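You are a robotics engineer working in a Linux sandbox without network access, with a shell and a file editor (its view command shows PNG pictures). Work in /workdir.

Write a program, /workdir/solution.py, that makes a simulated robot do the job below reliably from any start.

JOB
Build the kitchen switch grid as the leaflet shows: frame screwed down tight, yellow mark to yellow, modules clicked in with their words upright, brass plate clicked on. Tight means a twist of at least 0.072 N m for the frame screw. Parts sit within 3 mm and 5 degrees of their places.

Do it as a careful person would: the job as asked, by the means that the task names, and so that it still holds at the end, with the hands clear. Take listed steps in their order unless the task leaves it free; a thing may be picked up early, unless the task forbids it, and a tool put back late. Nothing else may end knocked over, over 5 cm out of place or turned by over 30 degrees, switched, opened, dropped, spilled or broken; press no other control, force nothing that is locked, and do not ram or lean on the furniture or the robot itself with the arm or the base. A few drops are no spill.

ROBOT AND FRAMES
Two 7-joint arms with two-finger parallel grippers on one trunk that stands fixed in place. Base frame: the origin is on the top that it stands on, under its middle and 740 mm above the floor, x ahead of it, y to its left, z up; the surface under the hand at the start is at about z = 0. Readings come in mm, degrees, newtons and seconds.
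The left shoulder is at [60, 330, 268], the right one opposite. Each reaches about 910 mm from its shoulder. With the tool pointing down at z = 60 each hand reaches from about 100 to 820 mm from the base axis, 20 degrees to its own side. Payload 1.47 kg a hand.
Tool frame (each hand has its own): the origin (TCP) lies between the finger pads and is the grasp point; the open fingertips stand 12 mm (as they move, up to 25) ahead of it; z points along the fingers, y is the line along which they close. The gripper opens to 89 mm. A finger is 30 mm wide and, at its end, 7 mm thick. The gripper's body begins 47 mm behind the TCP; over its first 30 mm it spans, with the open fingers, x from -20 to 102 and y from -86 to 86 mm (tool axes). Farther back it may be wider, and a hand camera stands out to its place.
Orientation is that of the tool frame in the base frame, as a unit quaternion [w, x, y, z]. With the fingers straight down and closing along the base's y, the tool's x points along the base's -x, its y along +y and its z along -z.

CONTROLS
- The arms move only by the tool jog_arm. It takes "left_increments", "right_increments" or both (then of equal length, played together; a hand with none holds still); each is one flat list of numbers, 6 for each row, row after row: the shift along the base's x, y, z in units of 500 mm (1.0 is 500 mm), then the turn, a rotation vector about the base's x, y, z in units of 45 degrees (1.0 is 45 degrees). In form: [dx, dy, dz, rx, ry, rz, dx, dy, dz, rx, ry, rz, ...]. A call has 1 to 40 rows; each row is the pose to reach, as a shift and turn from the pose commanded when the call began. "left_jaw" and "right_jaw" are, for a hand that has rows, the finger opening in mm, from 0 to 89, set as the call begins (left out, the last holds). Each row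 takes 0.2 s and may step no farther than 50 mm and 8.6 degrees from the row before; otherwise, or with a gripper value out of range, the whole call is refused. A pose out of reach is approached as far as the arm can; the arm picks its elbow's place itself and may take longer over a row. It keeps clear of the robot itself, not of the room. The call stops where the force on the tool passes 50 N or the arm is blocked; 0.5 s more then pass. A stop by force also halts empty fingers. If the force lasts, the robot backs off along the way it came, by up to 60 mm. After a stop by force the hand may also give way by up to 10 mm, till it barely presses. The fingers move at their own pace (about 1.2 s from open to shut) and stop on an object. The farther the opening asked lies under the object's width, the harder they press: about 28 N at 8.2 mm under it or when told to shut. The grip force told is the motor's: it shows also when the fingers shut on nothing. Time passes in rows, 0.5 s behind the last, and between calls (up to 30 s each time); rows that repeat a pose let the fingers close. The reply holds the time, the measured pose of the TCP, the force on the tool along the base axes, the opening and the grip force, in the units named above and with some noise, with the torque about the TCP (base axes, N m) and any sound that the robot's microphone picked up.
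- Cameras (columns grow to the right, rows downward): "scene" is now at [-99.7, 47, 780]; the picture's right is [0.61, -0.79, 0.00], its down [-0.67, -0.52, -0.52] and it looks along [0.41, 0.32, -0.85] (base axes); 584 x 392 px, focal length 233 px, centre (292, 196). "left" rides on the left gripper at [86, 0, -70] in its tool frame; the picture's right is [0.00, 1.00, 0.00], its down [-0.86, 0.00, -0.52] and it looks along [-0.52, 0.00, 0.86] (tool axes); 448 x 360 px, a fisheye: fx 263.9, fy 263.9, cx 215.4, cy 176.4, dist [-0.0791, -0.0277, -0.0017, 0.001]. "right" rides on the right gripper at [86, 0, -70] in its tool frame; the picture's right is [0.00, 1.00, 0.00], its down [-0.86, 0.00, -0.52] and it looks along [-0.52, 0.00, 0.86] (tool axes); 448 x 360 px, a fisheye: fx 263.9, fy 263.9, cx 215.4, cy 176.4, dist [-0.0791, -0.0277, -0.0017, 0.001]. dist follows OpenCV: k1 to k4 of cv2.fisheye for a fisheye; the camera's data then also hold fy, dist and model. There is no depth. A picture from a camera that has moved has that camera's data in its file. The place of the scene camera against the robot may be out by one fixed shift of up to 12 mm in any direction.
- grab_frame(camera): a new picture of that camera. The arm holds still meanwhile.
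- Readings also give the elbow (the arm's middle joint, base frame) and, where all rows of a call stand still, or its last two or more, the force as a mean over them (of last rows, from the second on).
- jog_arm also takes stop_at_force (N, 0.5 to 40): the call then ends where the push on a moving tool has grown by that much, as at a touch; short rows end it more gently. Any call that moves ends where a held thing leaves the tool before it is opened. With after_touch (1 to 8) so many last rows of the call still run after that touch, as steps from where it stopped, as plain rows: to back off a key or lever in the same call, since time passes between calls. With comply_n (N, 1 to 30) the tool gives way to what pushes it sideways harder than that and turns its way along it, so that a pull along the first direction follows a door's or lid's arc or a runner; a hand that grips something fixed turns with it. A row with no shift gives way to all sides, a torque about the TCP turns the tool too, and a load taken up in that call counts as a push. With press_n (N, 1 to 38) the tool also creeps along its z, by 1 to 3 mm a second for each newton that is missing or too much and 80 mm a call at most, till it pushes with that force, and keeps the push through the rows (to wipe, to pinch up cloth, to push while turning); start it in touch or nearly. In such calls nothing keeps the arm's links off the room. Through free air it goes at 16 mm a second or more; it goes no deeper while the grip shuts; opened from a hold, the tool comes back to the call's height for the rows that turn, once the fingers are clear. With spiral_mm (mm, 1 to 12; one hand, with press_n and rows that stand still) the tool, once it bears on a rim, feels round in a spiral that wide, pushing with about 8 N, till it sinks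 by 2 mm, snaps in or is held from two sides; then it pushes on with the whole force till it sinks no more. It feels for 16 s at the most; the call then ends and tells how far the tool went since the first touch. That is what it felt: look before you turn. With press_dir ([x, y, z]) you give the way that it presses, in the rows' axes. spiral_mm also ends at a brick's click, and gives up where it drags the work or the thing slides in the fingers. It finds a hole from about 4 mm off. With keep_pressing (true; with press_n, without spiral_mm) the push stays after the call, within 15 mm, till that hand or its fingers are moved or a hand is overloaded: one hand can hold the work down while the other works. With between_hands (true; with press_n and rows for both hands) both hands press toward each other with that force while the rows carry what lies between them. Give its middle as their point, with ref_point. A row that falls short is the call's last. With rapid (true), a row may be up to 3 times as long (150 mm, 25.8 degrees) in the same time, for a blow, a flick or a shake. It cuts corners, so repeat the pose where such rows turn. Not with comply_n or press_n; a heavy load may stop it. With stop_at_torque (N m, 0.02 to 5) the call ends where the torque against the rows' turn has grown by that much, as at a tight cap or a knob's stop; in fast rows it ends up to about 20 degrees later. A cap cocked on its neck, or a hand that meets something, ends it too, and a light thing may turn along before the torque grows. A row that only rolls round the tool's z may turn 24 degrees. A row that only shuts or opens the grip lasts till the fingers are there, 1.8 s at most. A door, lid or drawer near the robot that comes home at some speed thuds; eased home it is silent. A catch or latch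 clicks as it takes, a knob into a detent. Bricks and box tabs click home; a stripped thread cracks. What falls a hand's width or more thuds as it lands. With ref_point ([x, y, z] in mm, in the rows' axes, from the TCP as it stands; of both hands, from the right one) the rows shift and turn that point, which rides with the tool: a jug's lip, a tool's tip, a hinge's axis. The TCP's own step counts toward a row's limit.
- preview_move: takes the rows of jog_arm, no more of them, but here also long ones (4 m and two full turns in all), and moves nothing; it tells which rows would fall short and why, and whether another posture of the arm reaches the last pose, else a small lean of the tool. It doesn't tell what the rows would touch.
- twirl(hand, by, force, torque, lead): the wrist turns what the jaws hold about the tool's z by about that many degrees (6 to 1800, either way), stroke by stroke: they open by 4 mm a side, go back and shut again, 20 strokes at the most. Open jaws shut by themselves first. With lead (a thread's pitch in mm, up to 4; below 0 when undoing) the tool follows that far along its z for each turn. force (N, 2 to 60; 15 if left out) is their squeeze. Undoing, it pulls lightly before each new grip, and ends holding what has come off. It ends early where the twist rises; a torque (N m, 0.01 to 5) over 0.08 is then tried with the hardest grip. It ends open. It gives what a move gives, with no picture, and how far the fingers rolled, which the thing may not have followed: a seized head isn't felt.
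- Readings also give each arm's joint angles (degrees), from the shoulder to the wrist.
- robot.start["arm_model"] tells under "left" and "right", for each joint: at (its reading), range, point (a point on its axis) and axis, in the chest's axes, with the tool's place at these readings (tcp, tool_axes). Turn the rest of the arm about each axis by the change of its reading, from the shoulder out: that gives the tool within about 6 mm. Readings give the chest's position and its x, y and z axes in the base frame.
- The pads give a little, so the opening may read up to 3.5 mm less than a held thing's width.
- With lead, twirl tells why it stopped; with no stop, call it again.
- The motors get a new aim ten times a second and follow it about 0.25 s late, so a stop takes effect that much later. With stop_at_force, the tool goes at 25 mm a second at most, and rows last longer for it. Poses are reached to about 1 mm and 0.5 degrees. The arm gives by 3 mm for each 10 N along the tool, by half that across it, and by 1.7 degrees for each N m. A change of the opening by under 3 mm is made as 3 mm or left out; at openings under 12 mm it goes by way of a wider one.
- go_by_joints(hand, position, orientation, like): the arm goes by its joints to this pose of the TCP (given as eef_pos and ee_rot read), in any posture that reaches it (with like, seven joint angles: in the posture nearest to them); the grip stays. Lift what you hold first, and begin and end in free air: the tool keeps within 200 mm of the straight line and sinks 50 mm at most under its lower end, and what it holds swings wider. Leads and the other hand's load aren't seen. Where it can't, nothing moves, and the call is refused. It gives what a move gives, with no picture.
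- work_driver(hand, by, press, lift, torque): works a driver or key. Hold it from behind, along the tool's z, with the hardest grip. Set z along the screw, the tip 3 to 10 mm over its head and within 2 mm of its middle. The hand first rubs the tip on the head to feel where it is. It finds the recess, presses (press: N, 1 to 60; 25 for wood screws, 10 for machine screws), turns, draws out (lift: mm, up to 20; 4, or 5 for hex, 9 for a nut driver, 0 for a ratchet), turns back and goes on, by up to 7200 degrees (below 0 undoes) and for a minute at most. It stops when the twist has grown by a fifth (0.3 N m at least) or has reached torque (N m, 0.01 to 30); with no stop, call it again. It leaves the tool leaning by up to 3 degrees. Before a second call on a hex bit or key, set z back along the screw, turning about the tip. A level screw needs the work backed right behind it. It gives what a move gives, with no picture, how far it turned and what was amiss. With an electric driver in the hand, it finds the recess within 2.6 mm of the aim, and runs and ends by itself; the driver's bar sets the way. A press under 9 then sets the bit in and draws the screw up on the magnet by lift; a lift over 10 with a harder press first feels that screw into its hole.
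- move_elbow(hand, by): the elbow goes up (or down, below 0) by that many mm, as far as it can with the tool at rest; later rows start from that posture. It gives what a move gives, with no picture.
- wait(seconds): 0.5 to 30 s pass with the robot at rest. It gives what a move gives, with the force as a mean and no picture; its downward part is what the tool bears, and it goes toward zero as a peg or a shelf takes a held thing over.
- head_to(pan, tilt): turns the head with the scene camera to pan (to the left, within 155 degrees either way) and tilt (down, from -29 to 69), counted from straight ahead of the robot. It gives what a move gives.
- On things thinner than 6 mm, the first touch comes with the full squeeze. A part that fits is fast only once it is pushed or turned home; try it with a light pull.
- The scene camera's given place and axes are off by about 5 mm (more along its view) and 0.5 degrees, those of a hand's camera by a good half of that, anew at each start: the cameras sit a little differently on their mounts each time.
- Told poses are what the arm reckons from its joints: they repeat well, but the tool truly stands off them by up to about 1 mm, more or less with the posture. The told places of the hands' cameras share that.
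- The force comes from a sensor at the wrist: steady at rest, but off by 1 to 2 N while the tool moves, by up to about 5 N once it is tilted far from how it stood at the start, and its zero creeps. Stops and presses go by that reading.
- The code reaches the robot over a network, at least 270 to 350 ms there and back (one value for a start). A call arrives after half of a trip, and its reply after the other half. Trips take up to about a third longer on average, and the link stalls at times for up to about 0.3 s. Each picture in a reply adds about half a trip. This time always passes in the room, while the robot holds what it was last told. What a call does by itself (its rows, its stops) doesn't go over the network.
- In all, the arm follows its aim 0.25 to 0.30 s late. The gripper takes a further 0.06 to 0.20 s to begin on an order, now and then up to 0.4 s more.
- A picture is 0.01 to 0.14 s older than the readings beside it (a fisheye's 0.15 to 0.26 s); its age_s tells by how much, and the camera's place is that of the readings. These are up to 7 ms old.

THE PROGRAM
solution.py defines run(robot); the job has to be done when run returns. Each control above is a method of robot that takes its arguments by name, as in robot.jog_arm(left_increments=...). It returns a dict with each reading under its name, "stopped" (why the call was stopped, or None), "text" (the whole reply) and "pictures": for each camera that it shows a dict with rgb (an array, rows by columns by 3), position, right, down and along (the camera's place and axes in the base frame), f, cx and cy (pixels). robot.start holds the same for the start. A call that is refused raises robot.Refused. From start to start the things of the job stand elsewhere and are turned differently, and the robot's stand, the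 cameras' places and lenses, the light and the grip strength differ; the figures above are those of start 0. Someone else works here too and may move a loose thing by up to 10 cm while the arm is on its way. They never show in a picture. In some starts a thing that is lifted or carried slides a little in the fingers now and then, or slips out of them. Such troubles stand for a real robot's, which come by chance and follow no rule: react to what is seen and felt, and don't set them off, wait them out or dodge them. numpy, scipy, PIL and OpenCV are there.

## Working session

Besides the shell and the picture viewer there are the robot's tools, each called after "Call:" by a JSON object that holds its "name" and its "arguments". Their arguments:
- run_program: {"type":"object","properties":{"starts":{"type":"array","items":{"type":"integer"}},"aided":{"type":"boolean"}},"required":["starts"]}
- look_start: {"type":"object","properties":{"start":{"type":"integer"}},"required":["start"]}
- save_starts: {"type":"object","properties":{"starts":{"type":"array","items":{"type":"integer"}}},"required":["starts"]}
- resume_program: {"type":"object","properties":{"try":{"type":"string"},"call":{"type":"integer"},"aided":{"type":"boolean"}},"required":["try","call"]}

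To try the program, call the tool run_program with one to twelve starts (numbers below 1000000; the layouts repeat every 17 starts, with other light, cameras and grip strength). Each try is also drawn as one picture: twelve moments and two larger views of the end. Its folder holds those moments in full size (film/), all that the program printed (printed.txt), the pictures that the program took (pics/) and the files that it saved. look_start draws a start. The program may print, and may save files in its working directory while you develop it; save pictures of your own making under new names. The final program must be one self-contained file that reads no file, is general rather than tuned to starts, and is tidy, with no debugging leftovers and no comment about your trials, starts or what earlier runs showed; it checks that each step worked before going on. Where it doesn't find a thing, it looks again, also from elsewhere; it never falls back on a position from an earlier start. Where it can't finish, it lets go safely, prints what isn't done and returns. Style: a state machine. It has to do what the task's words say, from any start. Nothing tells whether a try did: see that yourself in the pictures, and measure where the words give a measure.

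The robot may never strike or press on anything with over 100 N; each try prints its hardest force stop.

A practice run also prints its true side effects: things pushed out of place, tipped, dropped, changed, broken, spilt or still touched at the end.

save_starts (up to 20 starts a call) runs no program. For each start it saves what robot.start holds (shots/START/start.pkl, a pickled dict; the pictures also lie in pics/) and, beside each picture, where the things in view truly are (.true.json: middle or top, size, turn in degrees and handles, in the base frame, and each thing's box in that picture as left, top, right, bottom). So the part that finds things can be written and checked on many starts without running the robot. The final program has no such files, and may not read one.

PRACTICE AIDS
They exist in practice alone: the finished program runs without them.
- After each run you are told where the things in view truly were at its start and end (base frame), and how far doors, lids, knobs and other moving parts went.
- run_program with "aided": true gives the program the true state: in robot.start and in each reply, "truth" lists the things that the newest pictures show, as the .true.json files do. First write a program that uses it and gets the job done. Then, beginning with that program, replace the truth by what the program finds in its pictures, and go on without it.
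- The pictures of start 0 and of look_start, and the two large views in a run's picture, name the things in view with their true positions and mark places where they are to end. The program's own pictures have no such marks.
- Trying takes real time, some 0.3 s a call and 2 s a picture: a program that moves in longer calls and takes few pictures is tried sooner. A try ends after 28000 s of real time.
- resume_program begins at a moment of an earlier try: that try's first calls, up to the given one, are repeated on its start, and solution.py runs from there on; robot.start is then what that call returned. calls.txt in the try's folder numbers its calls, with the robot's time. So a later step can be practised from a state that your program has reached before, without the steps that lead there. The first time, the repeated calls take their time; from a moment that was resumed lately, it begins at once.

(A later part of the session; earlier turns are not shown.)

```bash
cd /workdir && cat src/s50*.py
```

```text
# ---------------------------------------------------------------- finding and measuring things

def tint(log_rgb):
    return log_rgb @ np.array([(1 / 3, 1, 0), (1 / 3, -1, 1), (1 / 3, 0, -1)], np.float32)


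def closeness(log_rgb, colour):
    return np.exp(-(((tint(log_rgb) - colour[0]) / colour[1]) ** 2).sum(-1)).astype(np.float32)


def best_views(views, point, count):
    """The nearest views that show the point."""
    showing = [view for view in views if view.sees(point[None])[0]]
    return sorted(showing, key=lambda view: np.linalg.norm(view.eye - point))[:count]


def yellowness(views, T, point):
    """How much yellower a thing is at a point than at the opposite one: above 0 at its yellow mark."""
    yellow = []
    for side in (T, T @ turn(Z, 180)):
        spots = apply(side, [np.add(point, (x, y, 0)) for x in range(-26, 27, 4) for y in (-3, 0, 3)])
        tones = [np.log(sample(view.image, view.project(spots[view.sees(spots)])))
                 for view in best_views(views, apply(side, point), 3)]
        yellow.append(np.median(tint(np.concatenate(tones))[:, 2]) if tones else None)
    return 0.0 if None in yellow else yellow[0] - yellow[1]


def word_below(module, view, T):
    """Above 0 if a module's word is upright: the print is then at the lower end and the boss at the upper."""
    def patch(xs, ys):
        return sample(view.image, view.project(apply(T, [[(x, y, 12.5) for x in xs] for y in ys])))

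    ink, boss = [], []
    raised = span(-3, 3, 0.5) - 1.5 * np.sign(apply(inverse(T), view.eye)[0])
    for end in (-1, 1):
        row = patch(span(-7, 7, 0.35), end * span(9.5, 12.5, 0.5)).mean((0, 2))
        ink.append(np.median(np.abs(2 * row[3:-3] - row[6:] - row[:-6])) + 0.05)
        boss.append(np.median(tint(np.log(patch(raised, end * span(5.5, 7, 0.5)))), (0, 1)))
    return np.log(ink[0] / ink[1]) + (boss[1] - boss[0]) @ module.boss


def screw_likeness(table, yaws):
    """For each yaw, how well a lying screw fits each place of a map: it is bluer than wood, and its head glints."""
    usual = cv2.medianBlur(np.uint8(np.clip(128 + 100 * table.colour, 0, 255)), int(17 / table.cell) | 1)
    detail = table.colour - (np.float32(usual) - 128) / 100
    light, blue = detail.mean(2), np.maximum(detail[..., 2] - detail[..., 0], 0)
    steel = np.tanh(np.hypot(blue / 0.13, np.maximum(light / 0.8, -light / 1.3)))
    glint = np.tanh(np.maximum(light, 0) / 0.5) * np.tanh(blue / 0.05)
    xs = table.cell * span(-(25 // table.cell), 25 // table.cell, 1)
    grid = np.dstack(np.meshgrid(xs, xs)) @ table.axes[:, :2].T
    likes = []
    for yaw in yaws:
        along, across, _ = turn(Z, yaw)[:3, :3].T
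        x, y, head = grid @ along, grid @ across, np.linalg.norm(grid - 10.2 * along - 4.2 * table.slant, axis=2)
        body = np.maximum(3.8 - head, 2 - np.hypot(x - np.clip(x, -10, 8), y))
        window = np.hypot((x - 1) / 25, y / 10) < 1
        window = window / window.sum()
        match = spread = norm = 0
        for seen, depth, weight in ((steel, body, 1), (glint, 2.6 - head, 0.5)):
            wanted = np.tanh(depth / (0.8 + table.cell / 2))
            wanted -= (wanted * window).sum()
            match += weight * cv2.filter2D(seen, -1, wanted * window)
            spread += weight * (cv2.filter2D(seen ** 2, -1, window) - cv2.filter2D(seen, -1, window) ** 2)
            norm += weight * (wanted ** 2 * window).sum()
        if table.cell < 1:    # from close by, what does not glint anywhere is rather a shadow
            match *= 0.6 + 0.4 * np.tanh(cv2.dilate(glint, np.uint8(body > 0)) / 0.1)
        likes.append(np.float32(match / np.sqrt(norm * (spread + 0.02))))
    return np.array(likes)


def lying_poses(kind, views, point, radius, floors):
    """How a thing may lie whose patch of colour is near the point, as (likeness, pose, rest)."""
    results = []
    for floor, (rank, rest) in itertools.product(floors, enumerate(kind.rests)):
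        middle = apply(rest.pose, (0, 0, kind.middle))
        poses = [flat(*point[:2], yaw, floor) @ shift(-middle[0], -middle[1]) @ rest.pose
                 for yaw in range(0, rest.period, 4 if kind.size > 60 else 12)]
        like, T = search(kind.shape, views, poses, radius, 3, freedoms(4, 4, 0.3, 0, 0, 6, axes=rest.pose[:3, :3].T))
        results.append((like - 0.06 * (rank > 0), T, rest))
        leaning = fit(kind.shape, views, T, freedoms(5, 5, 8, 6, 6, 6), (8, 6, 4, 3, 2, 1.5))
        if np.hypot(*turn_between(T, leaning)[:2]) > 4:
            results.append((likeness(kind.shape, views, leaning)[0] - 0.06 * (rank > 0) - 0.12, leaning, rest))
    return results


def eye_on(point, distance, yaw, tilt):
    """The tool pose from which the hand's camera looks at a point."""
    T = down((0, 0, 0), yaw, tilt)
    return pose(point - apply(T @ CAMERA, (0, 0, distance))) @ T


class Bench:
    """What is known about the table and the things on it, and the ways to look at them."""

    def __init__(self, rig, things):
        self.rig, self.room, self.things = rig, rig.room, things
        self.box = self.leaflet = self.frame = None
        for hand in HANDS:
            self.room.put(hand + ' foot', pose(rig.arms[hand].foot),
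                          [slab(66, 36, 0, 24), slab(36, 66, 0, 24), slab(55, 55, 0, 24), ((-100, -25, 0), (0, 25, 50))])
        self.room.put('post', pose(), [slab(42, 42, 0, 40)])

    def snap(self, camera):
        return View(self.rig, camera, self.rig.call('grab_frame', camera=camera)['pictures'][camera])

    def look(self, point, distance, tilt=-28, yaws=(0, 60, -60, 110, -110, 180), hands=None):
        """A list with one picture of the point, or an empty one if no hand gets there."""
        for hand in hands or self.rig.nearer_first(point):
            try:
                self.rig.reach(hand, [[eye_on(point, distance, yaw, tilt)] for yaw in yaws], 89, gap=25)
            except Refusal:
                continue
            if self.rig.width(hand) < 80:
                self.rig.jaws(hand, 89)
            return [self.snap(hand)]
        return []

    # -- the fixed things

    def set_box(self, T):
        self.box = flat(*T[:2, 3], heading(T[:3, 0]), np.clip(T[2, 3], -1, 1))
        self.room.put('box', self.box, [BOARD] + BOX_BODY)
        self.room.put('bolts', self.box, BOLTS)

    def set_leaflet(self, T):
        self.leaflet = T
        self.room.put('leaflet', T @ LEAFLET_SLOPE, [((-220, -5, -120), (220, 315, 5))])
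        wall = max(apply(inverse(self.box), T[:3, 3])[1] + 235, 420)
        self.room.put('wall', self.box, [((-1500, wall, 0), (1500, wall + 400, 1500))])

    def spot_box(self, view):
        """Find the box and the leaflet behind it in a picture of the head camera."""
        along = view.pose[:3, 2]
        middle = view.eye - along * view.eye[2] / along[2]
        like, T = search(BOX, [view], [flat(*middle[:2], yaw) for yaw in range(0, 360, 10)], 200, 8,
                         freedoms(8, 8, 5, 0, 0, 5), 8)
        if like < 0.36:
            return False
        self.set_box(T)
        poses = [self.box @ flat(130, 200, yaw) for yaw in range(-12, 13, 3)]
        like, T = search(LEAFLET, [view], poses, 150, 10, freedoms(10, 10, 0, 0, 0, 3))
        self.set_leaflet(T)
        return like > 0.2

    def calibrate(self, views):
        """Find how the hand cameras sit on their mounts, from pictures of the box and the open fingers."""
        def place(x):
            for hand, twist in zip(HANDS, x[4:].reshape(2, 6)):
                self.rig.mounts[hand] = nudge(twist * (2, 2, 3, 0.2, 0.2, 0.2))
            return [box @ nudge(x[:4] @ freedoms(10, 10, 0.4, 0, 0, 3))] * len(views) \
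                + [view.tools[view.camera] for view in views]

        def fingers(*_):
            return OPEN_FINGERS.marks[:, :3], OPEN_FINGERS.marks[:, 3:]

        near = best_views(views, apply(self.box, (0, 0, 40)), 6)
        box = search(BOX, near, [flat(*self.box[:2, 3], heading(self.box[:3, 0]) + yaw) for yaw in (0, 180)],
                     24, 4, LEVEL)[1]
        if yellowness(views, box, BOX_MARK) < 0:
            box = box @ turn(Z, 180)
        box = adjust([(view, BOX.edges) for view in views] + [(view, fingers) for view in views],
                     place, 16, (14, 10, 6, 4, 2.5, 1.5, 1.5))[0]
        if likeness(BOX, near, box)[0] < 0.5:
            raise Trouble('the box does not show where it was expected')
        self.set_box(box)

    # -- the loose things

    def lay(self, thing, T, rest=None):
        thing.pose, thing.rest, thing.last = T, rest, apply(T, (0, 0, thing.kind.middle))
        self.room.put(thing.name, T, thing.kind.bulk)
        if thing.kind in (FRAME, PLATE) and thing.home is None and T[2, 3] > 25:
            self.room.put(thing.name + ' rest', flat(*T[:2, 3], heading(T[:3, 0])), BATTENS)

    def forget(self, thing):
        thing.pose = None
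        self.room.drop(thing.name)

    def sweep(self, offset=0):
        """Pictures of the whole table; an offset gives others than the first time."""
        views = []
        for column, x in enumerate((-290, -80, 130, 340)):
            for y in (-210, -30, 150)[::1 if column % 2 else -1]:
                point = apply(self.box, (x + offset, y - abs(offset) / 2, 0))
                views += self.look(point, 310, yaws=np.array([0, 60, -60, 110, -110, 180]) + offset)
        return views

    def chart(self, views, level, floors=(), around=None):
        T, size = (self.box @ shift(50, -30), (540, 350)) if around is None else (shift(*around[:2]), (170, 170))
        return TableMap(views, self.room, floors, T @ shift(z=level), *size, 1.5 if level < 5 else 3)

    @staticmethod
    def floors(thing):
        return [name for name in FLOORS if not name.startswith(thing.name)]

    def vacant(self, thing, table):
        """Where on a map a thing may lie; the bare table is likelier than the top of something."""
        gaps = [self.room.distance(table.points + (height - thing.kind.level) * Z, (thing.name + ' rest',))
                for height in (3, thing.kind.level)]
        return (np.min(gaps, 0) > 2) * (table.weight > 0.02) * np.where(table.floor, 0.85, 1)

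    def lying_screws(self, thing, tables, step, where=1):
        """The places where a screw shows best on some maps of one patch, as (likeness, pose, rest)."""
        table, rest, yaws = tables[-1], SCREW.rests[0], range(0, 360, step)
        likes = np.mean([screw_likeness(each, yaws) for each in tables], 0)
        middle = apply(rest.pose, (0, 0, SCREW.middle))
        return [(like, flat(*table.points[i][:2], yaws[likes[:, i[0], i[1]].argmax()], table.floor[i])
                 @ shift(-middle[0]) @ rest.pose, rest)
                for like, i in table.peaks(likes.max(0) * self.vacant(thing, table) * where, 6, 20)]

    def settle(self, thing, views, point, radius):
        """How a thing lies near a point, on the table or on whatever else is there; gives (likeness, pose, rest)."""
        kind = thing.kind
        if kind is SCREW:
            tables = [TableMap([view], self.room, FLOORS, shift(*point[:2], SCREW.level), 36, 36, 0.75) for view in views]
            return self.lying_screws(thing, tables, 5, np.linalg.norm((tables[0].points - point)[..., :2], axis=2) < 16)[0]
        around = point + kind.spot * np.array([0 * X, X, -X, Y, -Y])
        floors = [self.room.height(around, names) for names in (self.floors(thing), ['box'])]
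        sight = (views[0].eye - point) / (views[0].eye - point)[2]
        results = [(*self.weigh(thing, like, T, sight), rest)
                   for like, T, rest in lying_poses(kind, views, point, radius, np.unique(np.round(floors)))]
        if kind.falls and thing.home is not None and max(result[0] for result in results) < kind.sure + 0.25:
            like, T = search(kind.shape, views, self.propped(thing, point, sight), max(radius, 20), 5,
                             freedoms(5, 5, 10, 8, 8, 5), 16, wider=(10, 8, 6))
            results.append((*self.weigh(thing, like - 0.08, T, sight), kind.rests[-1]))
        return max(results, key=lambda result: result[0])

    def weigh(self, thing, like, T, sight):
        """Raise a pose out of the table along the line of sight; doubt it in the board or on another of its kind."""
        sunk = max(0.0, -apply(T, thing.kind.shape.marks[:, :3])[:, 2].min())
        T = pose(sunk * sight) @ T
        in_board = apply(inverse(self.box) @ T, thing.kind.shape.marks[:, :3])
        in_board = np.minimum(in_board - BOARD[0], BOARD[1] - in_board).min(1).max()
        taken = any(other is not thing and other.kind is thing.kind and other.pose is not None
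                    and np.linalg.norm(other.last - apply(T, (0, 0, thing.kind.middle))) < 18 for other in self.things)
        return like * (not taken) * np.interp(max(sunk / 3, in_board), (3, 12), (1, 0)), T

    def propped(self, thing, point, sight):
        """The poses of a large thing that has fallen onto or against something and shows at the point."""
        kind, poses = thing.kind, []
        hull = [p for low, high in kind.bulk
                for p in itertools.product(*(np.linspace(a, b, 2 + int(b - a) // 16) for a, b in zip(low, high)))]
        for fall in kind.falls:
            T = pose(point) @ fall @ shift(z=-kind.middle)
            points = apply(T, hull)
            lifts = [(self.room.height(points, self.floors(thing) + self.built()) - points[:, 2]).max()]
            if kind is DRIVER and T[2, 2] > STEEP:
                lifts.append(23 - T[2, 3])    # its tip stands in the box, through a window
            poses += [pose(lift * sight) @ T for lift in lifts]
        return poses

    def candidates(self, thing, views, table):
        """Likely poses of a thing, the best first, as (score, pose, rest)."""
        kind, found = thing.kind, []
        if kind is SCREW:
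            return [entry for entry in self.lying_screws(thing, [table], 15) if entry[0] > 0.6 * kind.sure]
        alike, size = closeness(table.colour, thing.colour) * self.vacant(thing, table), kind.spot / table.cell
        peaks = table.peaks(blur(alike, 0.6 * size) - blur(alike, 1.8 * size), 4, 2.5 * kind.spot + 10)
        for merit, i in peaks:
            near = best_views(views, table.points[i], 3)
            if near and merit > max(0.1, 0.35 * peaks[0][0]):
                like, T, rest = self.settle(thing, near, table.points[i], max(7, 0.8 * kind.spot))
                if kind is FRAME and yellowness(views, T, FRAME_MARK) < 0:
                    T = T @ turn(Z, 180)
                if like > 0.5 * kind.sure:
                    found.append((merit * min(like, 2 * kind.sure), T, rest))
        return sorted(found, key=lambda entry: -entry[0])

    def survey(self, views):
        """Note where all things lie, the large and the plainly coloured ones first."""
        self.set_leaflet(search(LEAFLET, best_views(views, apply(self.leaflet, (0, 10, 15)), 5) or views,
                                [self.leaflet], 20, 5, freedoms(5, 5, 0, 0, 0, 1))[1])
        tables = {}
        for thing in sorted(self.things + [Thing('block', BLOCK, WOOD)],
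                            key=lambda thing: (-thing.kind.spot, thing.colour in (WHITE, BEIGE))):
            level = thing.kind.level
            if level not in tables:
                tables[level] = self.chart(views, level)
            for _, T, rest in self.candidates(thing, views, tables[level])[:1]:
                self.lay(thing, T, rest)

    def confirm(self, thing, views):
        """Measure a lying thing anew from close by; tells whether it is still about there."""
        before = thing.pose
        self.forget(thing)
        like, T, rest = self.settle(thing, views, thing.last, 9) if views else (0, None, None)
        if like < thing.kind.sure:
            return False
        if rest.period == 180 and apart(T, before)[1] > 90:
            T = T @ turn(Z, 180)
        if thing.kind is FRAME and yellowness(views, T, FRAME_MARK) < -0.2:
            T = T @ turn(Z, 180)
        self.lay(thing, T, rest)
        return True

    def find(self, thing):
        """Look for a thing: around where it was last, from two sides, then twice over the whole table.

        What shows at a doubted place is passed over till the last look.
        """
        searches = [(None, 0), (None, 70)]
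        if thing.last is not None and not thing.doubted(thing.last):
            searches = [(thing.last * (1, 1, 0), 0), (thing.last * (1, 1, 0), 120)] + searches
        for count, (around, offset) in enumerate(searches, 1):
            views = self.sweep(offset) if around is None else \
                self.look(around, 300, yaws=np.array([0, 60, -60, 110, -110, 180]) + offset)
            table = self.chart(views, thing.kind.level, self.floors(thing), around)
            found = [(apply(T, (0, 0, thing.kind.middle)), T, rest) for _, T, rest in self.candidates(thing, views, table)]
            for middle, T, rest in [entry for entry in found if count == len(searches) or not thing.doubted(entry[0])][:3]:
                self.lay(thing, T, rest)
                distance = min(240, 130 + 1.5 * thing.kind.size)
                if self.confirm(thing, self.look(middle, distance, -10) or self.look(middle, 260, 0)):
                    return
        raise Trouble(f'the {thing.name} is nowhere to be seen')

    def see_seated(self, thing, hand):
        """Check from above that the frame or the plate is at its seat; gives its pose."""
        seat = self.seats(thing.kind, thing.seat)[0]
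        for look in (lambda: [self.snap(hand)], lambda: self.look(seat[:3, 3], 240, -10, (90, -90, 45, -45))):
            views = look()
            T = fit(thing.kind.shape, views, seat, freedoms(2, 2, 1, 1, 1, 1), (6, 3, 2, 1.5)) if views else seat
            if likeness(thing.kind.shape, views, T)[0] > thing.kind.sure and np.less(apart(T, seat), (3.5, 2)).all():
                return flat(*T[:2, 3], heading(T[:3, 0]), seat[2, 3])
        raise Trouble(f'the {thing.name} does not sit in its place')

    # -- held things

    def built(self):
        """The names of what belongs to the assembly."""
        return ['box', 'bolts'] + [thing.name for thing in self.things if thing.pose is not None and thing.rest is None]

    def seats(self, kind, seat):
        """The poses in which a thing of this kind is at its seat."""
        base = self.box @ shift(z=FRAME_HEIGHT) if self.frame is None else self.frame
        yaws = {FRAME: (0,), MODULE: (0,), PLATE: (0, 180)}.get(kind, range(0, 360, 30))
        return [base @ flat(*seat[:2], yaw, seat[2]) for yaw in yaws]

    def assembly(self):
        """The edges of what has been built so far, and their pose."""
        if self.frame is None:
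            return BOX, self.box
        modules = [thing for thing in self.things if thing.kind is MODULE]
        solids = [(np.add(low, thing.seat), np.add(high, thing.seat))
                  for thing in modules if thing.done for low, high in MODULE.bulk[1:3]]
        lines = outline(-73, 73, -73, 73, 0) + box_lines(solids) \
            + windows(10.8, 18.3, 0, [thing.seat[:2] for thing in modules if not thing.done])
        holes = [(*thing.seat, 2.5) for thing in self.things if thing.kind is SCREW and not thing.done]
        return Shape(4, lines, holes, solids=solids), self.frame

    def measure_held(self, thing, views, over_assembly):
        """Measure how a thing lies in the hand, whose own picture comes first.

        Each arm's reckoning is a little off.  Gives, for each view, the pose that takes true places
        to the places as that arm reckons them; without the assembly to go by, the holder's count as true.
        """
        kind, tool = thing.kind, views[0].tools[thing.hand]
        pivot = tool @ shift(z=finger_reach(thing.grip.width) - 5)
        held = inverse(pivot) @ tool @ thing.in_hand
        shape, base = self.assembly()
        free = freedoms(1.5, 0.3, 1.5, 1.5 if kind.spot > 30 else 0.4, 2, 0.4)

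        def refine(slide):
            T = pivot @ nudge(slide) @ held
            sights = [(view, kind.shape.edges) for view in views]
            sights += [(view.hide(T, kind.bulk), shape.edges) for view in views if over_assembly]

            def errors(x):
                twists = x[6:].reshape(-1, 6) * (1, 1, 0.7, 0.1, 0.1, 0.25)
                return [pose(T[:3, 3]) @ nudge(twist * (over_assembly or i > 0)) @ pose(-T[:3, 3])
                        for i, twist in enumerate(twists)]

            def place(x):
                offs = errors(x)
                true = inverse(offs[0]) @ pivot @ nudge(slide + x[:6] @ free) @ held
                return [off @ true for off in offs] + [off @ base for off in offs if over_assembly]

            poses = adjust(sights, place, 6 + 6 * len(views), (4, 3, 2, 1.5, 1.5))
            return max(likeness(kind.shape, [view], T)[0] for view, T in zip(views, poses)) \
                + np.mean([likeness(kind.shape, [view], T)[0] for view, T in zip(views, poses)]), poses

        like, poses = refine(np.zeros(6))
        if kind is not SCREW or over_assembly and thing.misses:    # a screw is too small to be sought without need
            pitches = span(-14, 14, 2) if kind.spot > 15 else span(-24, 24, 6)
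            T = search(kind.shape, views, [pivot @ turn(Y, pitch) @ held for pitch in pitches], 9, 1.5,
                       freedoms(2, 1, 2, 0.5, 4, 0.5, axes=held[:3, :3].T), plane=(tool[:3, 0], tool[:3, 2]))[1]
            slid = inverse(pivot) @ T @ inverse(held)
            other = refine(np.array([slid[0, 3], 0, slid[2, 3], 0, turn_between(pose(), slid)[1], 0]))
            if other[0] > like + 0.2:
                like, poses = other
        if like < 0.5 * kind.sure and kind is not SCREW:
            raise Trouble(f'the {thing.name} does not show in the {thing.hand} hand')
        thing.in_hand = inverse(tool) @ poses[0]
        return [T @ inverse(base) for T in poses[len(views):]] if over_assembly else \
            [T @ inverse(poses[0]) for T in poses]
```

```bash
cd /workdir && cat src/s60*.py
```

```text
# ---------------------------------------------------------------- picking up, passing and putting down

RAKE = 60.0        # how far a thing that is hemmed in gets pushed
HOVER = 75.0       # how far back along the fingers a hand stands to look before it takes a thing
MEETINGS = [(x, y, z, yaw) for z in (150, 200, 260) for yaw in (0, 25, -25, 50, -50)
            for x, y in ((280, 0), (360, 0), (300, 100), (300, -100), (220, 0), (190, 0), (240, 70), (240, -70))]


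def approach(tool):
    return [tool @ shift(z=-back) for back in (HOVER, 25, 0)]


def hands_gap(tool, opening, other_tool, other_opening):
    """The gap between two hands; their bodies and cameras get a wider berth than their fingers."""
    (a, ra), (b, rb) = ((apply(T, balls[:, :3]), balls[:, 3] + 7 * (balls[:, 3] > 13))
                        for T, balls in ((tool, hand_balls(opening)), (other_tool, hand_balls(other_opening))))
    return ball_gap(a, ra, b, rb)


class Hands:
    """Plans and makes the grips that bring a thing from the table into the hand that fits it."""

    def __init__(self, rig, bench):
        self.rig, self.bench = rig, bench

    # -- planning

    def options(self, thing, T, grips, hands=HANDS):
        """The grips that a hand can make on a thing at pose T, the easiest first: (hand, grip, postures)."""
        found = []
        for hand, opening in itertools.product(hands, sorted({grip.opening for grip in grips})):
            group = [grip for grip in grips if grip.opening == opening]
            runs, worths = self.rig.postures(hand, [approach(T @ grip.tool) for grip in group], opening,
                                             (thing.name, thing.name + ' rest'), gap=1.0, loaded=False)
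            stretch = abs(np.linalg.norm(T[:3, 3] - self.rig.arms[hand].foot) - 380) / 100
            found += [(grip.cost + stretch + max(0, 14 - worth), hand, grip, run)
                      for grip, run, worth in zip(group, runs, worths) if worth > 0]
        return [entry[1:] for entry in sorted(found, key=lambda entry: entry[0])]

    def can_fit(self, thing, hand, grip):
        runs = [[shift(z=z) @ seat @ grip.tool for z in (80, -12)] for seat in self.bench.seats(thing.kind, thing.seat)]
        return self.rig.postures(hand, runs, grip.width, self.bench.built(), loaded=False)[1].max() > 0

    def meeting(self, thing, giver, tool, width, takes):
        """How the other hand can take over from this grip: (its grip, the postures of both), or None."""
        rig, taker, balls = self.rig, OTHER[giver], filling(thing.kind.bulk)
        for take in takes:
            if min(hands_gap(tool, width, take.tool, opening) for opening in (take.width, take.opening)) < 0.5:
                continue
            up, across = -unit(tool[:3, 2] + take.tool[:3, 2]), unit(tool[:3, 2] - take.tool[:3, 2])
            level = turn(Z, 180 * (giver == 'left')) @ pose(axes=[np.cross(across, up), across, up]) \
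                @ pose(-(tool[:3, 3] + take.tool[:3, 3]) / 2)
            poses, risks = [], []
            for x, y, z, yaw in MEETINGS:
                T = flat(x, y, yaw, z) @ level
                centres = apply(T, balls[:, :3])
                if (np.minimum(rig.room.distance(centres, (thing.name,)), centres[:, 2]) - balls[:, 3]).min() > 45:
                    poses.append(T)
                    risks.append(max(0, 50 - rig.room.distance(np.array([x, y, 15.0]), (thing.name,))) / 30 + z / 100)
            gives, worth = rig.postures(giver, [approach(T @ tool)[::-2] for T in poses], width, gap=25, loaded=False)
            comes, more = rig.postures(taker, [approach(T @ take.tool)[::2] for T in poses], take.opening, gap=25)
            worth = np.minimum(np.minimum(worth, more), 12)
            for i in np.argsort(risks - worth, kind='stable')[:15]:    # low and over the bare table, if it may be
                if worth[i] > 0 and rig.arm_gap(taker, comes[i, 0], gives[i, 0], take.opening)[0] > SELF_GAP:
                    return take, gives[i], comes[i]
        return None

    def takes(self, thing, hand, use):
        """The grips by which this hand may take the thing over, to 'fit' it or to 'pass' it back to its place."""
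        if use == 'pass':
            return [grip for _, grip, _ in self.options(thing, thing.home, thing.kind.rests[0].grips, (hand,))]
        return [grip for grip in thing.kind.holds if self.can_fit(thing, hand, grip)]

    def leads_on(self, thing, hand, grip):
        """Whether the job can go on from this grip without putting the thing down again."""
        if grip.use == 'fit':
            return self.can_fit(thing, hand, grip)
        return grip.use == 'pass' and (thing.done or bool(
            self.meeting(thing, hand, grip.tool, grip.width, self.takes(thing, OTHER[hand], 'fit'))))

    def ranked(self, thing):
        """Grips on a lying thing, first the untried ones that lead on: (hand, grip, postures, whether it leads on)."""
        later, last = [], []
        for hand, grip, run in self.options(thing, thing.pose, thing.rest.grips):
            if any(tried[:2] == (hand, grip) and np.linalg.norm(tried[2] - thing.last) < 12 for tried in thing.failed):
                last.append((hand, grip, run, False))
            elif self.leads_on(thing, hand, grip):
                yield hand, grip, run, True
            else:
                later.append((hand, grip, run, False))
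        yield from later + last

    def free_poses(self, thing, rest):
        """Poses on the bare table where there is room around the thing and both hands reach it."""
        points = apply(self.bench.box, list(itertools.product(span(-300, 400, 25), span(-240, 120, 24), [10])))
        feet = np.array([np.linalg.norm(points - arm.foot, axis=1) for arm in self.rig.arms.values()])
        merit = np.min([self.rig.room.distance(points, (thing.name,)) - thing.kind.size, (feet.min(0) - 200) / 1.5,
                        (np.linalg.norm(points, axis=1) - 120) / 1.5, (700 - feet.max(0)) / 1.5], 0)
        merit[np.linalg.norm((points - thing.last)[:, :2], axis=1) < 30] = -999    # there it lay badly
        middle, poses = apply(rest.pose, (0, 0, thing.kind.middle)), []
        for _ in range(8):
            spot = points[merit.argmax()]
            merit[np.linalg.norm(points - spot, axis=1) < 45] = -999
            poses += [flat(*spot[:2], yaw) @ shift(-middle[0], -middle[1]) @ rest.pose
                      for yaw in (0, 45, -45, 90, -90, 135, -135, 180)]
        return poses

    # -- doing

    def hold(self, thing, hand, grip):
        thing.hand, thing.grip, thing.in_hand, thing.misses = hand, grip, inverse(grip.tool), 0
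        balls = filling(thing.kind.bulk)
        self.rig.load[hand] = np.c_[apply(thing.in_hand, balls[:, :3]), balls[:, 3]]
        self.bench.forget(thing)

    def holds(self, thing):
        return thing.hand is not None and self.rig.width(thing.hand) > max(2.0, thing.grip.width - 8)

    def check_hold(self, thing):
        if not self.holds(thing):
            raise Trouble(f'the {thing.name} has slipped out of the fingers')

    def let_go(self, thing, opening=None):
        hand, thing.hand = thing.hand, None
        thing.last = apply(self.rig.tool(hand) @ thing.in_hand, (0, 0, thing.kind.middle))
        self.rig.load[hand] = None
        self.rig.jaws(hand, opening or thing.grip.opening)

    def withdraw(self, hand, by=HOVER):
        self.rig.move(hand, self.rig.tool(hand) @ shift(z=-by), 20)

    def close_on(self, thing, hand, grip, tries=1):
        """Shut the fingers; tells whether they hold the thing as planned, and not just somehow.

        Too wide or too narrow a hold tells that they are in too far or not far enough.
        """
        for left in reversed(range(tries)):
            width = self.rig.jaws(hand, 0)
            if abs(width - grip.width) < thing.kind.slack:
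                return True
            if thing.hand is None and any(low < width < high for low, high in thing.kind.girths):
                return False
            self.rig.jaws(hand, grip.opening)
            if left:
                self.rig.touch(hand, self.rig.tool(hand) @ shift(z=2.5 * np.sign(grip.width - width)), 4)
        self.withdraw(hand)
        raise Trouble(f'the fingers close to {width:.1f} mm on the {thing.name}')

    def hover(self, thing):
        """Bring a hand over a lying thing, ready for the best grip that it can get to."""
        for hand, grip, run, leads_on in itertools.islice(self.ranked(thing), 8):
            try:
                self.rig.travel(hand, run, grip.opening)
            except Refusal:
                continue
            self.rig.jaws(hand, grip.opening)
            if self.rig.allows(hand, thing.pose @ grip.tool):
                return hand, grip, leads_on
            thing.failed += ((hand, grip, thing.last),)
        raise HemmedIn(f'no hand gets at the {thing.name}')

    def pick(self, thing):
        rig, views = self.rig, []
        thing.tries += (thing.last,)
        for _ in range(4):
            hand, grip, leads_on = self.hover(thing)
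            planned = thing.pose
            views = views * (thing.kind in (SCREW, DRIVER)) + [self.bench.snap(hand)]    # one view may mislead on these
            if not self.bench.confirm(thing, views):
                raise Trouble(f'the {thing.name} is not where it was')
            if grip in thing.rest.grips and np.less(apart(planned, thing.pose), (20, 20)).all() \
                    and self.options(thing, thing.pose, [grip], (hand,)):
                break
        else:
            raise Trouble(f'the {thing.name} looks different each time')
        goal = thing.pose @ grip.tool
        thing.failed += ((hand, grip, thing.last),)
        if apart(planned, thing.pose)[0] > 3:
            rig.move(hand, goal @ shift(z=-HOVER))
        rig.move(hand, goal @ shift(z=-35))
        if thing.kind is SCREW:
            rig.touch(hand, goal @ shift(z=-8))
            rig.touch(hand, goal @ shift(z=3), 2, 1)
        else:
            rig.touch(hand, goal)
        if rig.over(hand, goal) > 4:
            self.withdraw(hand)
            raise Trouble(f'the fingers land on something at the {thing.name}')
        leads_on &= self.close_on(thing, hand, grip)
        thing.home = thing.pose if thing.home is None else thing.home
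        thing.tries = thing.failed = ()
        axis = thing.pose[:3, 2]
        self.hold(thing, hand, grip if leads_on else replace(grip, use='shift', width=min(grip.width, rig.width(hand))))
        if thing.kind is DRIVER and axis[2] > STEEP:    # draw it out of where it may stick
            goal = pose(85 * axis) @ goal
            rig.move(hand, goal, 15)
        rig.move(hand, shift(z=25) @ goal @ shift(z=-45), 15)

    def hand_over(self, thing):
        """Pass a thing that was picked up on to the hand that fits it, or back again."""
        rig, bench, giver, taker = self.rig, self.bench, thing.hand, OTHER[thing.hand]
        takes = self.takes(thing, taker, 'pass' if thing.grip.use == 'fit' else 'fit')
        plan = self.meeting(thing, giver, inverse(thing.in_hand), thing.grip.width, takes)
        if not plan:
            raise Askew(f'the hands cannot pass the {thing.name}')
        take, gives, comes = plan
        rig.jaws(taker, take.opening)
        rig.travel(giver, gives)
        rig.travel(taker, comes, together=True)
        self.check_hold(thing)
        T = bench.measure_held(thing, [bench.snap(giver), bench.snap(taker)], False)[1] @ rig.tool(giver) @ thing.in_hand
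        if hands_gap(inverse(thing.in_hand), thing.grip.width, take.tool, take.width) < -1:
            raise Askew(f'the {thing.name} has slid in the fingers')
        goal = T @ take.tool
        rig.move(taker, goal @ shift(z=10 - HOVER))
        if rig.touch(taker, goal, 4, 4):
            rig.jog(taker, rig.tool(taker) @ shift(z=-2))
        if apart(goal, rig.tool(taker))[0] > 5:
            self.withdraw(taker)
            raise Trouble(f'the fingers meet something at the {thing.name}')
        self.close_on(thing, taker, take, tries=3)
        self.let_go(thing)
        self.hold(thing, taker, take)
        self.withdraw(giver)

    def put_down(self, thing, poses, rest):
        """Set a held thing down at the first of these poses that the hand reaches, and look how it lies."""
        rig, hand = self.rig, thing.hand
        tools = [T @ inverse(thing.in_hand) for T in poses]
        i = rig.reach(hand, [[shift(z=25) @ T @ shift(z=-45), shift(z=15) @ T] for T in tools], thing.grip.opening,
                      (thing.name + ' rest',), gap=1.0)
        rig.move(hand, shift(z=15) @ tools[i])
        rig.touch(hand, shift(z=-6) @ tools[i], 2.5, 1.5)
        self.let_go(thing)
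        self.bench.lay(thing, poses[i], rest)
        self.withdraw(hand)
        self.bench.confirm(thing, [self.bench.snap(hand)])

    def put_back(self, tool):
        """Lay a tool down where it was found, or a little beside that."""
        offsets = [(0, 0)] + [15 * turn(Z, yaw)[:2, 0] for yaw in range(0, 360, 45)]
        self.put_down(tool, [shift(*offset) @ tool.home for offset in offsets], tool.rest)

    def set_aside(self, thing):
        """Put a held thing down where it is easy to take."""
        rest = thing.rest
        if thing.kind is DRIVER:
            if thing.grip.use == 'fit':
                self.hand_over(thing)
        elif thing.grip.use == 'fit' or thing.kind in (FRAME, PLATE):
            rest = Rest(shift(z=-np.min(thing.kind.bulk, (0, 1))[2]), 360, [])
        poses = self.free_poses(thing, rest)
        if thing.kind in (FRAME, PLATE):
            poses = [thing.home @ turn(Z, yaw) for yaw in range(0, 360, 90)] + poses
        self.put_down(thing, poses, rest)

    def rakes(self, thing, on_top):
        """For the freest ways out of where a thing lies: the runs of shut fingers from behind it or on top of it."""
        balls, room = filling(thing.kind.bulk), self.rig.room
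        centres, radii = apply(thing.pose, balls[:, :3]), balls[:, 3]
        floor, top = room.height(thing.last, FLOORS), (centres[:, 2] + radii).max()
        yaws = heading(self.bench.box[:3, 0]) + span(0, 345, 15)
        ways = np.array([turn(Z, yaw)[:3, 0] for yaw in yaws])
        path = centres + np.outer(ways, RAKE * span(0.2, 1, 0.2)).reshape(-1, 3, 5).transpose(0, 2, 1)[:, :, None]
        gaps = (room.distance(path, (thing.name,), floor + 3) - radii).min(2)
        for i in np.argsort(-np.minimum(gaps, 30).sum(1), kind='stable')[:16]:
            if gaps[i].min() < -3:
                continue
            way, side = ways[i], np.cross(Z, ways[i])
            in_line = np.abs((centres - thing.last) @ side) < 15 + radii
            back = 0 if on_top else 19 + (radii - (centres - thing.last) @ way)[in_line].max()
            tips = thing.last * (1, 1, 0) + ((top if on_top else floor + 1) + finger_reach(0)) * Z - back * way
            starts = [down(tips + aside * side, yaws[i] + yaw)
                      for aside in (0, 5, -5, 10, -10, 13, -13) for yaw in (90, -90, 0, 180)
                      if abs(aside) < 6 or yaw % 180]
            yield [[shift(z=60) @ T, T, pose((back + RAKE) / 2 * way) @ T, pose((back + RAKE) * way) @ T] for T in starts]

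    def rake(self, thing):
        """Push or drag a thing that the fingers cannot get round out into the open."""
        rig = self.rig
        for on_top in (False, True) if thing.tries_at(thing.last) < 6 else (True, False):
            for runs, hand in itertools.product(self.rakes(thing, on_top), rig.nearer_first(thing.last)):
                if rig.postures(hand, runs, 0, (thing.name,), gap=1.0)[1].max() <= 0:
                    continue
                rig.jaws(hand, 0)
                _, start, _, end = runs[rig.reach(hand, runs, 0, (thing.name,), gap=1.0)]
                rig.move(hand, shift(z=30) @ start)
                rig.touch(hand, shift(z=-6) @ start, 2, 1.5)
                rig.jog(hand, shift(z=rig.over(hand, end)) @ end, 4, press_n=2, stop_at_force=10)
                rig.ease(hand)
                self.withdraw(hand, 60)
                return
```

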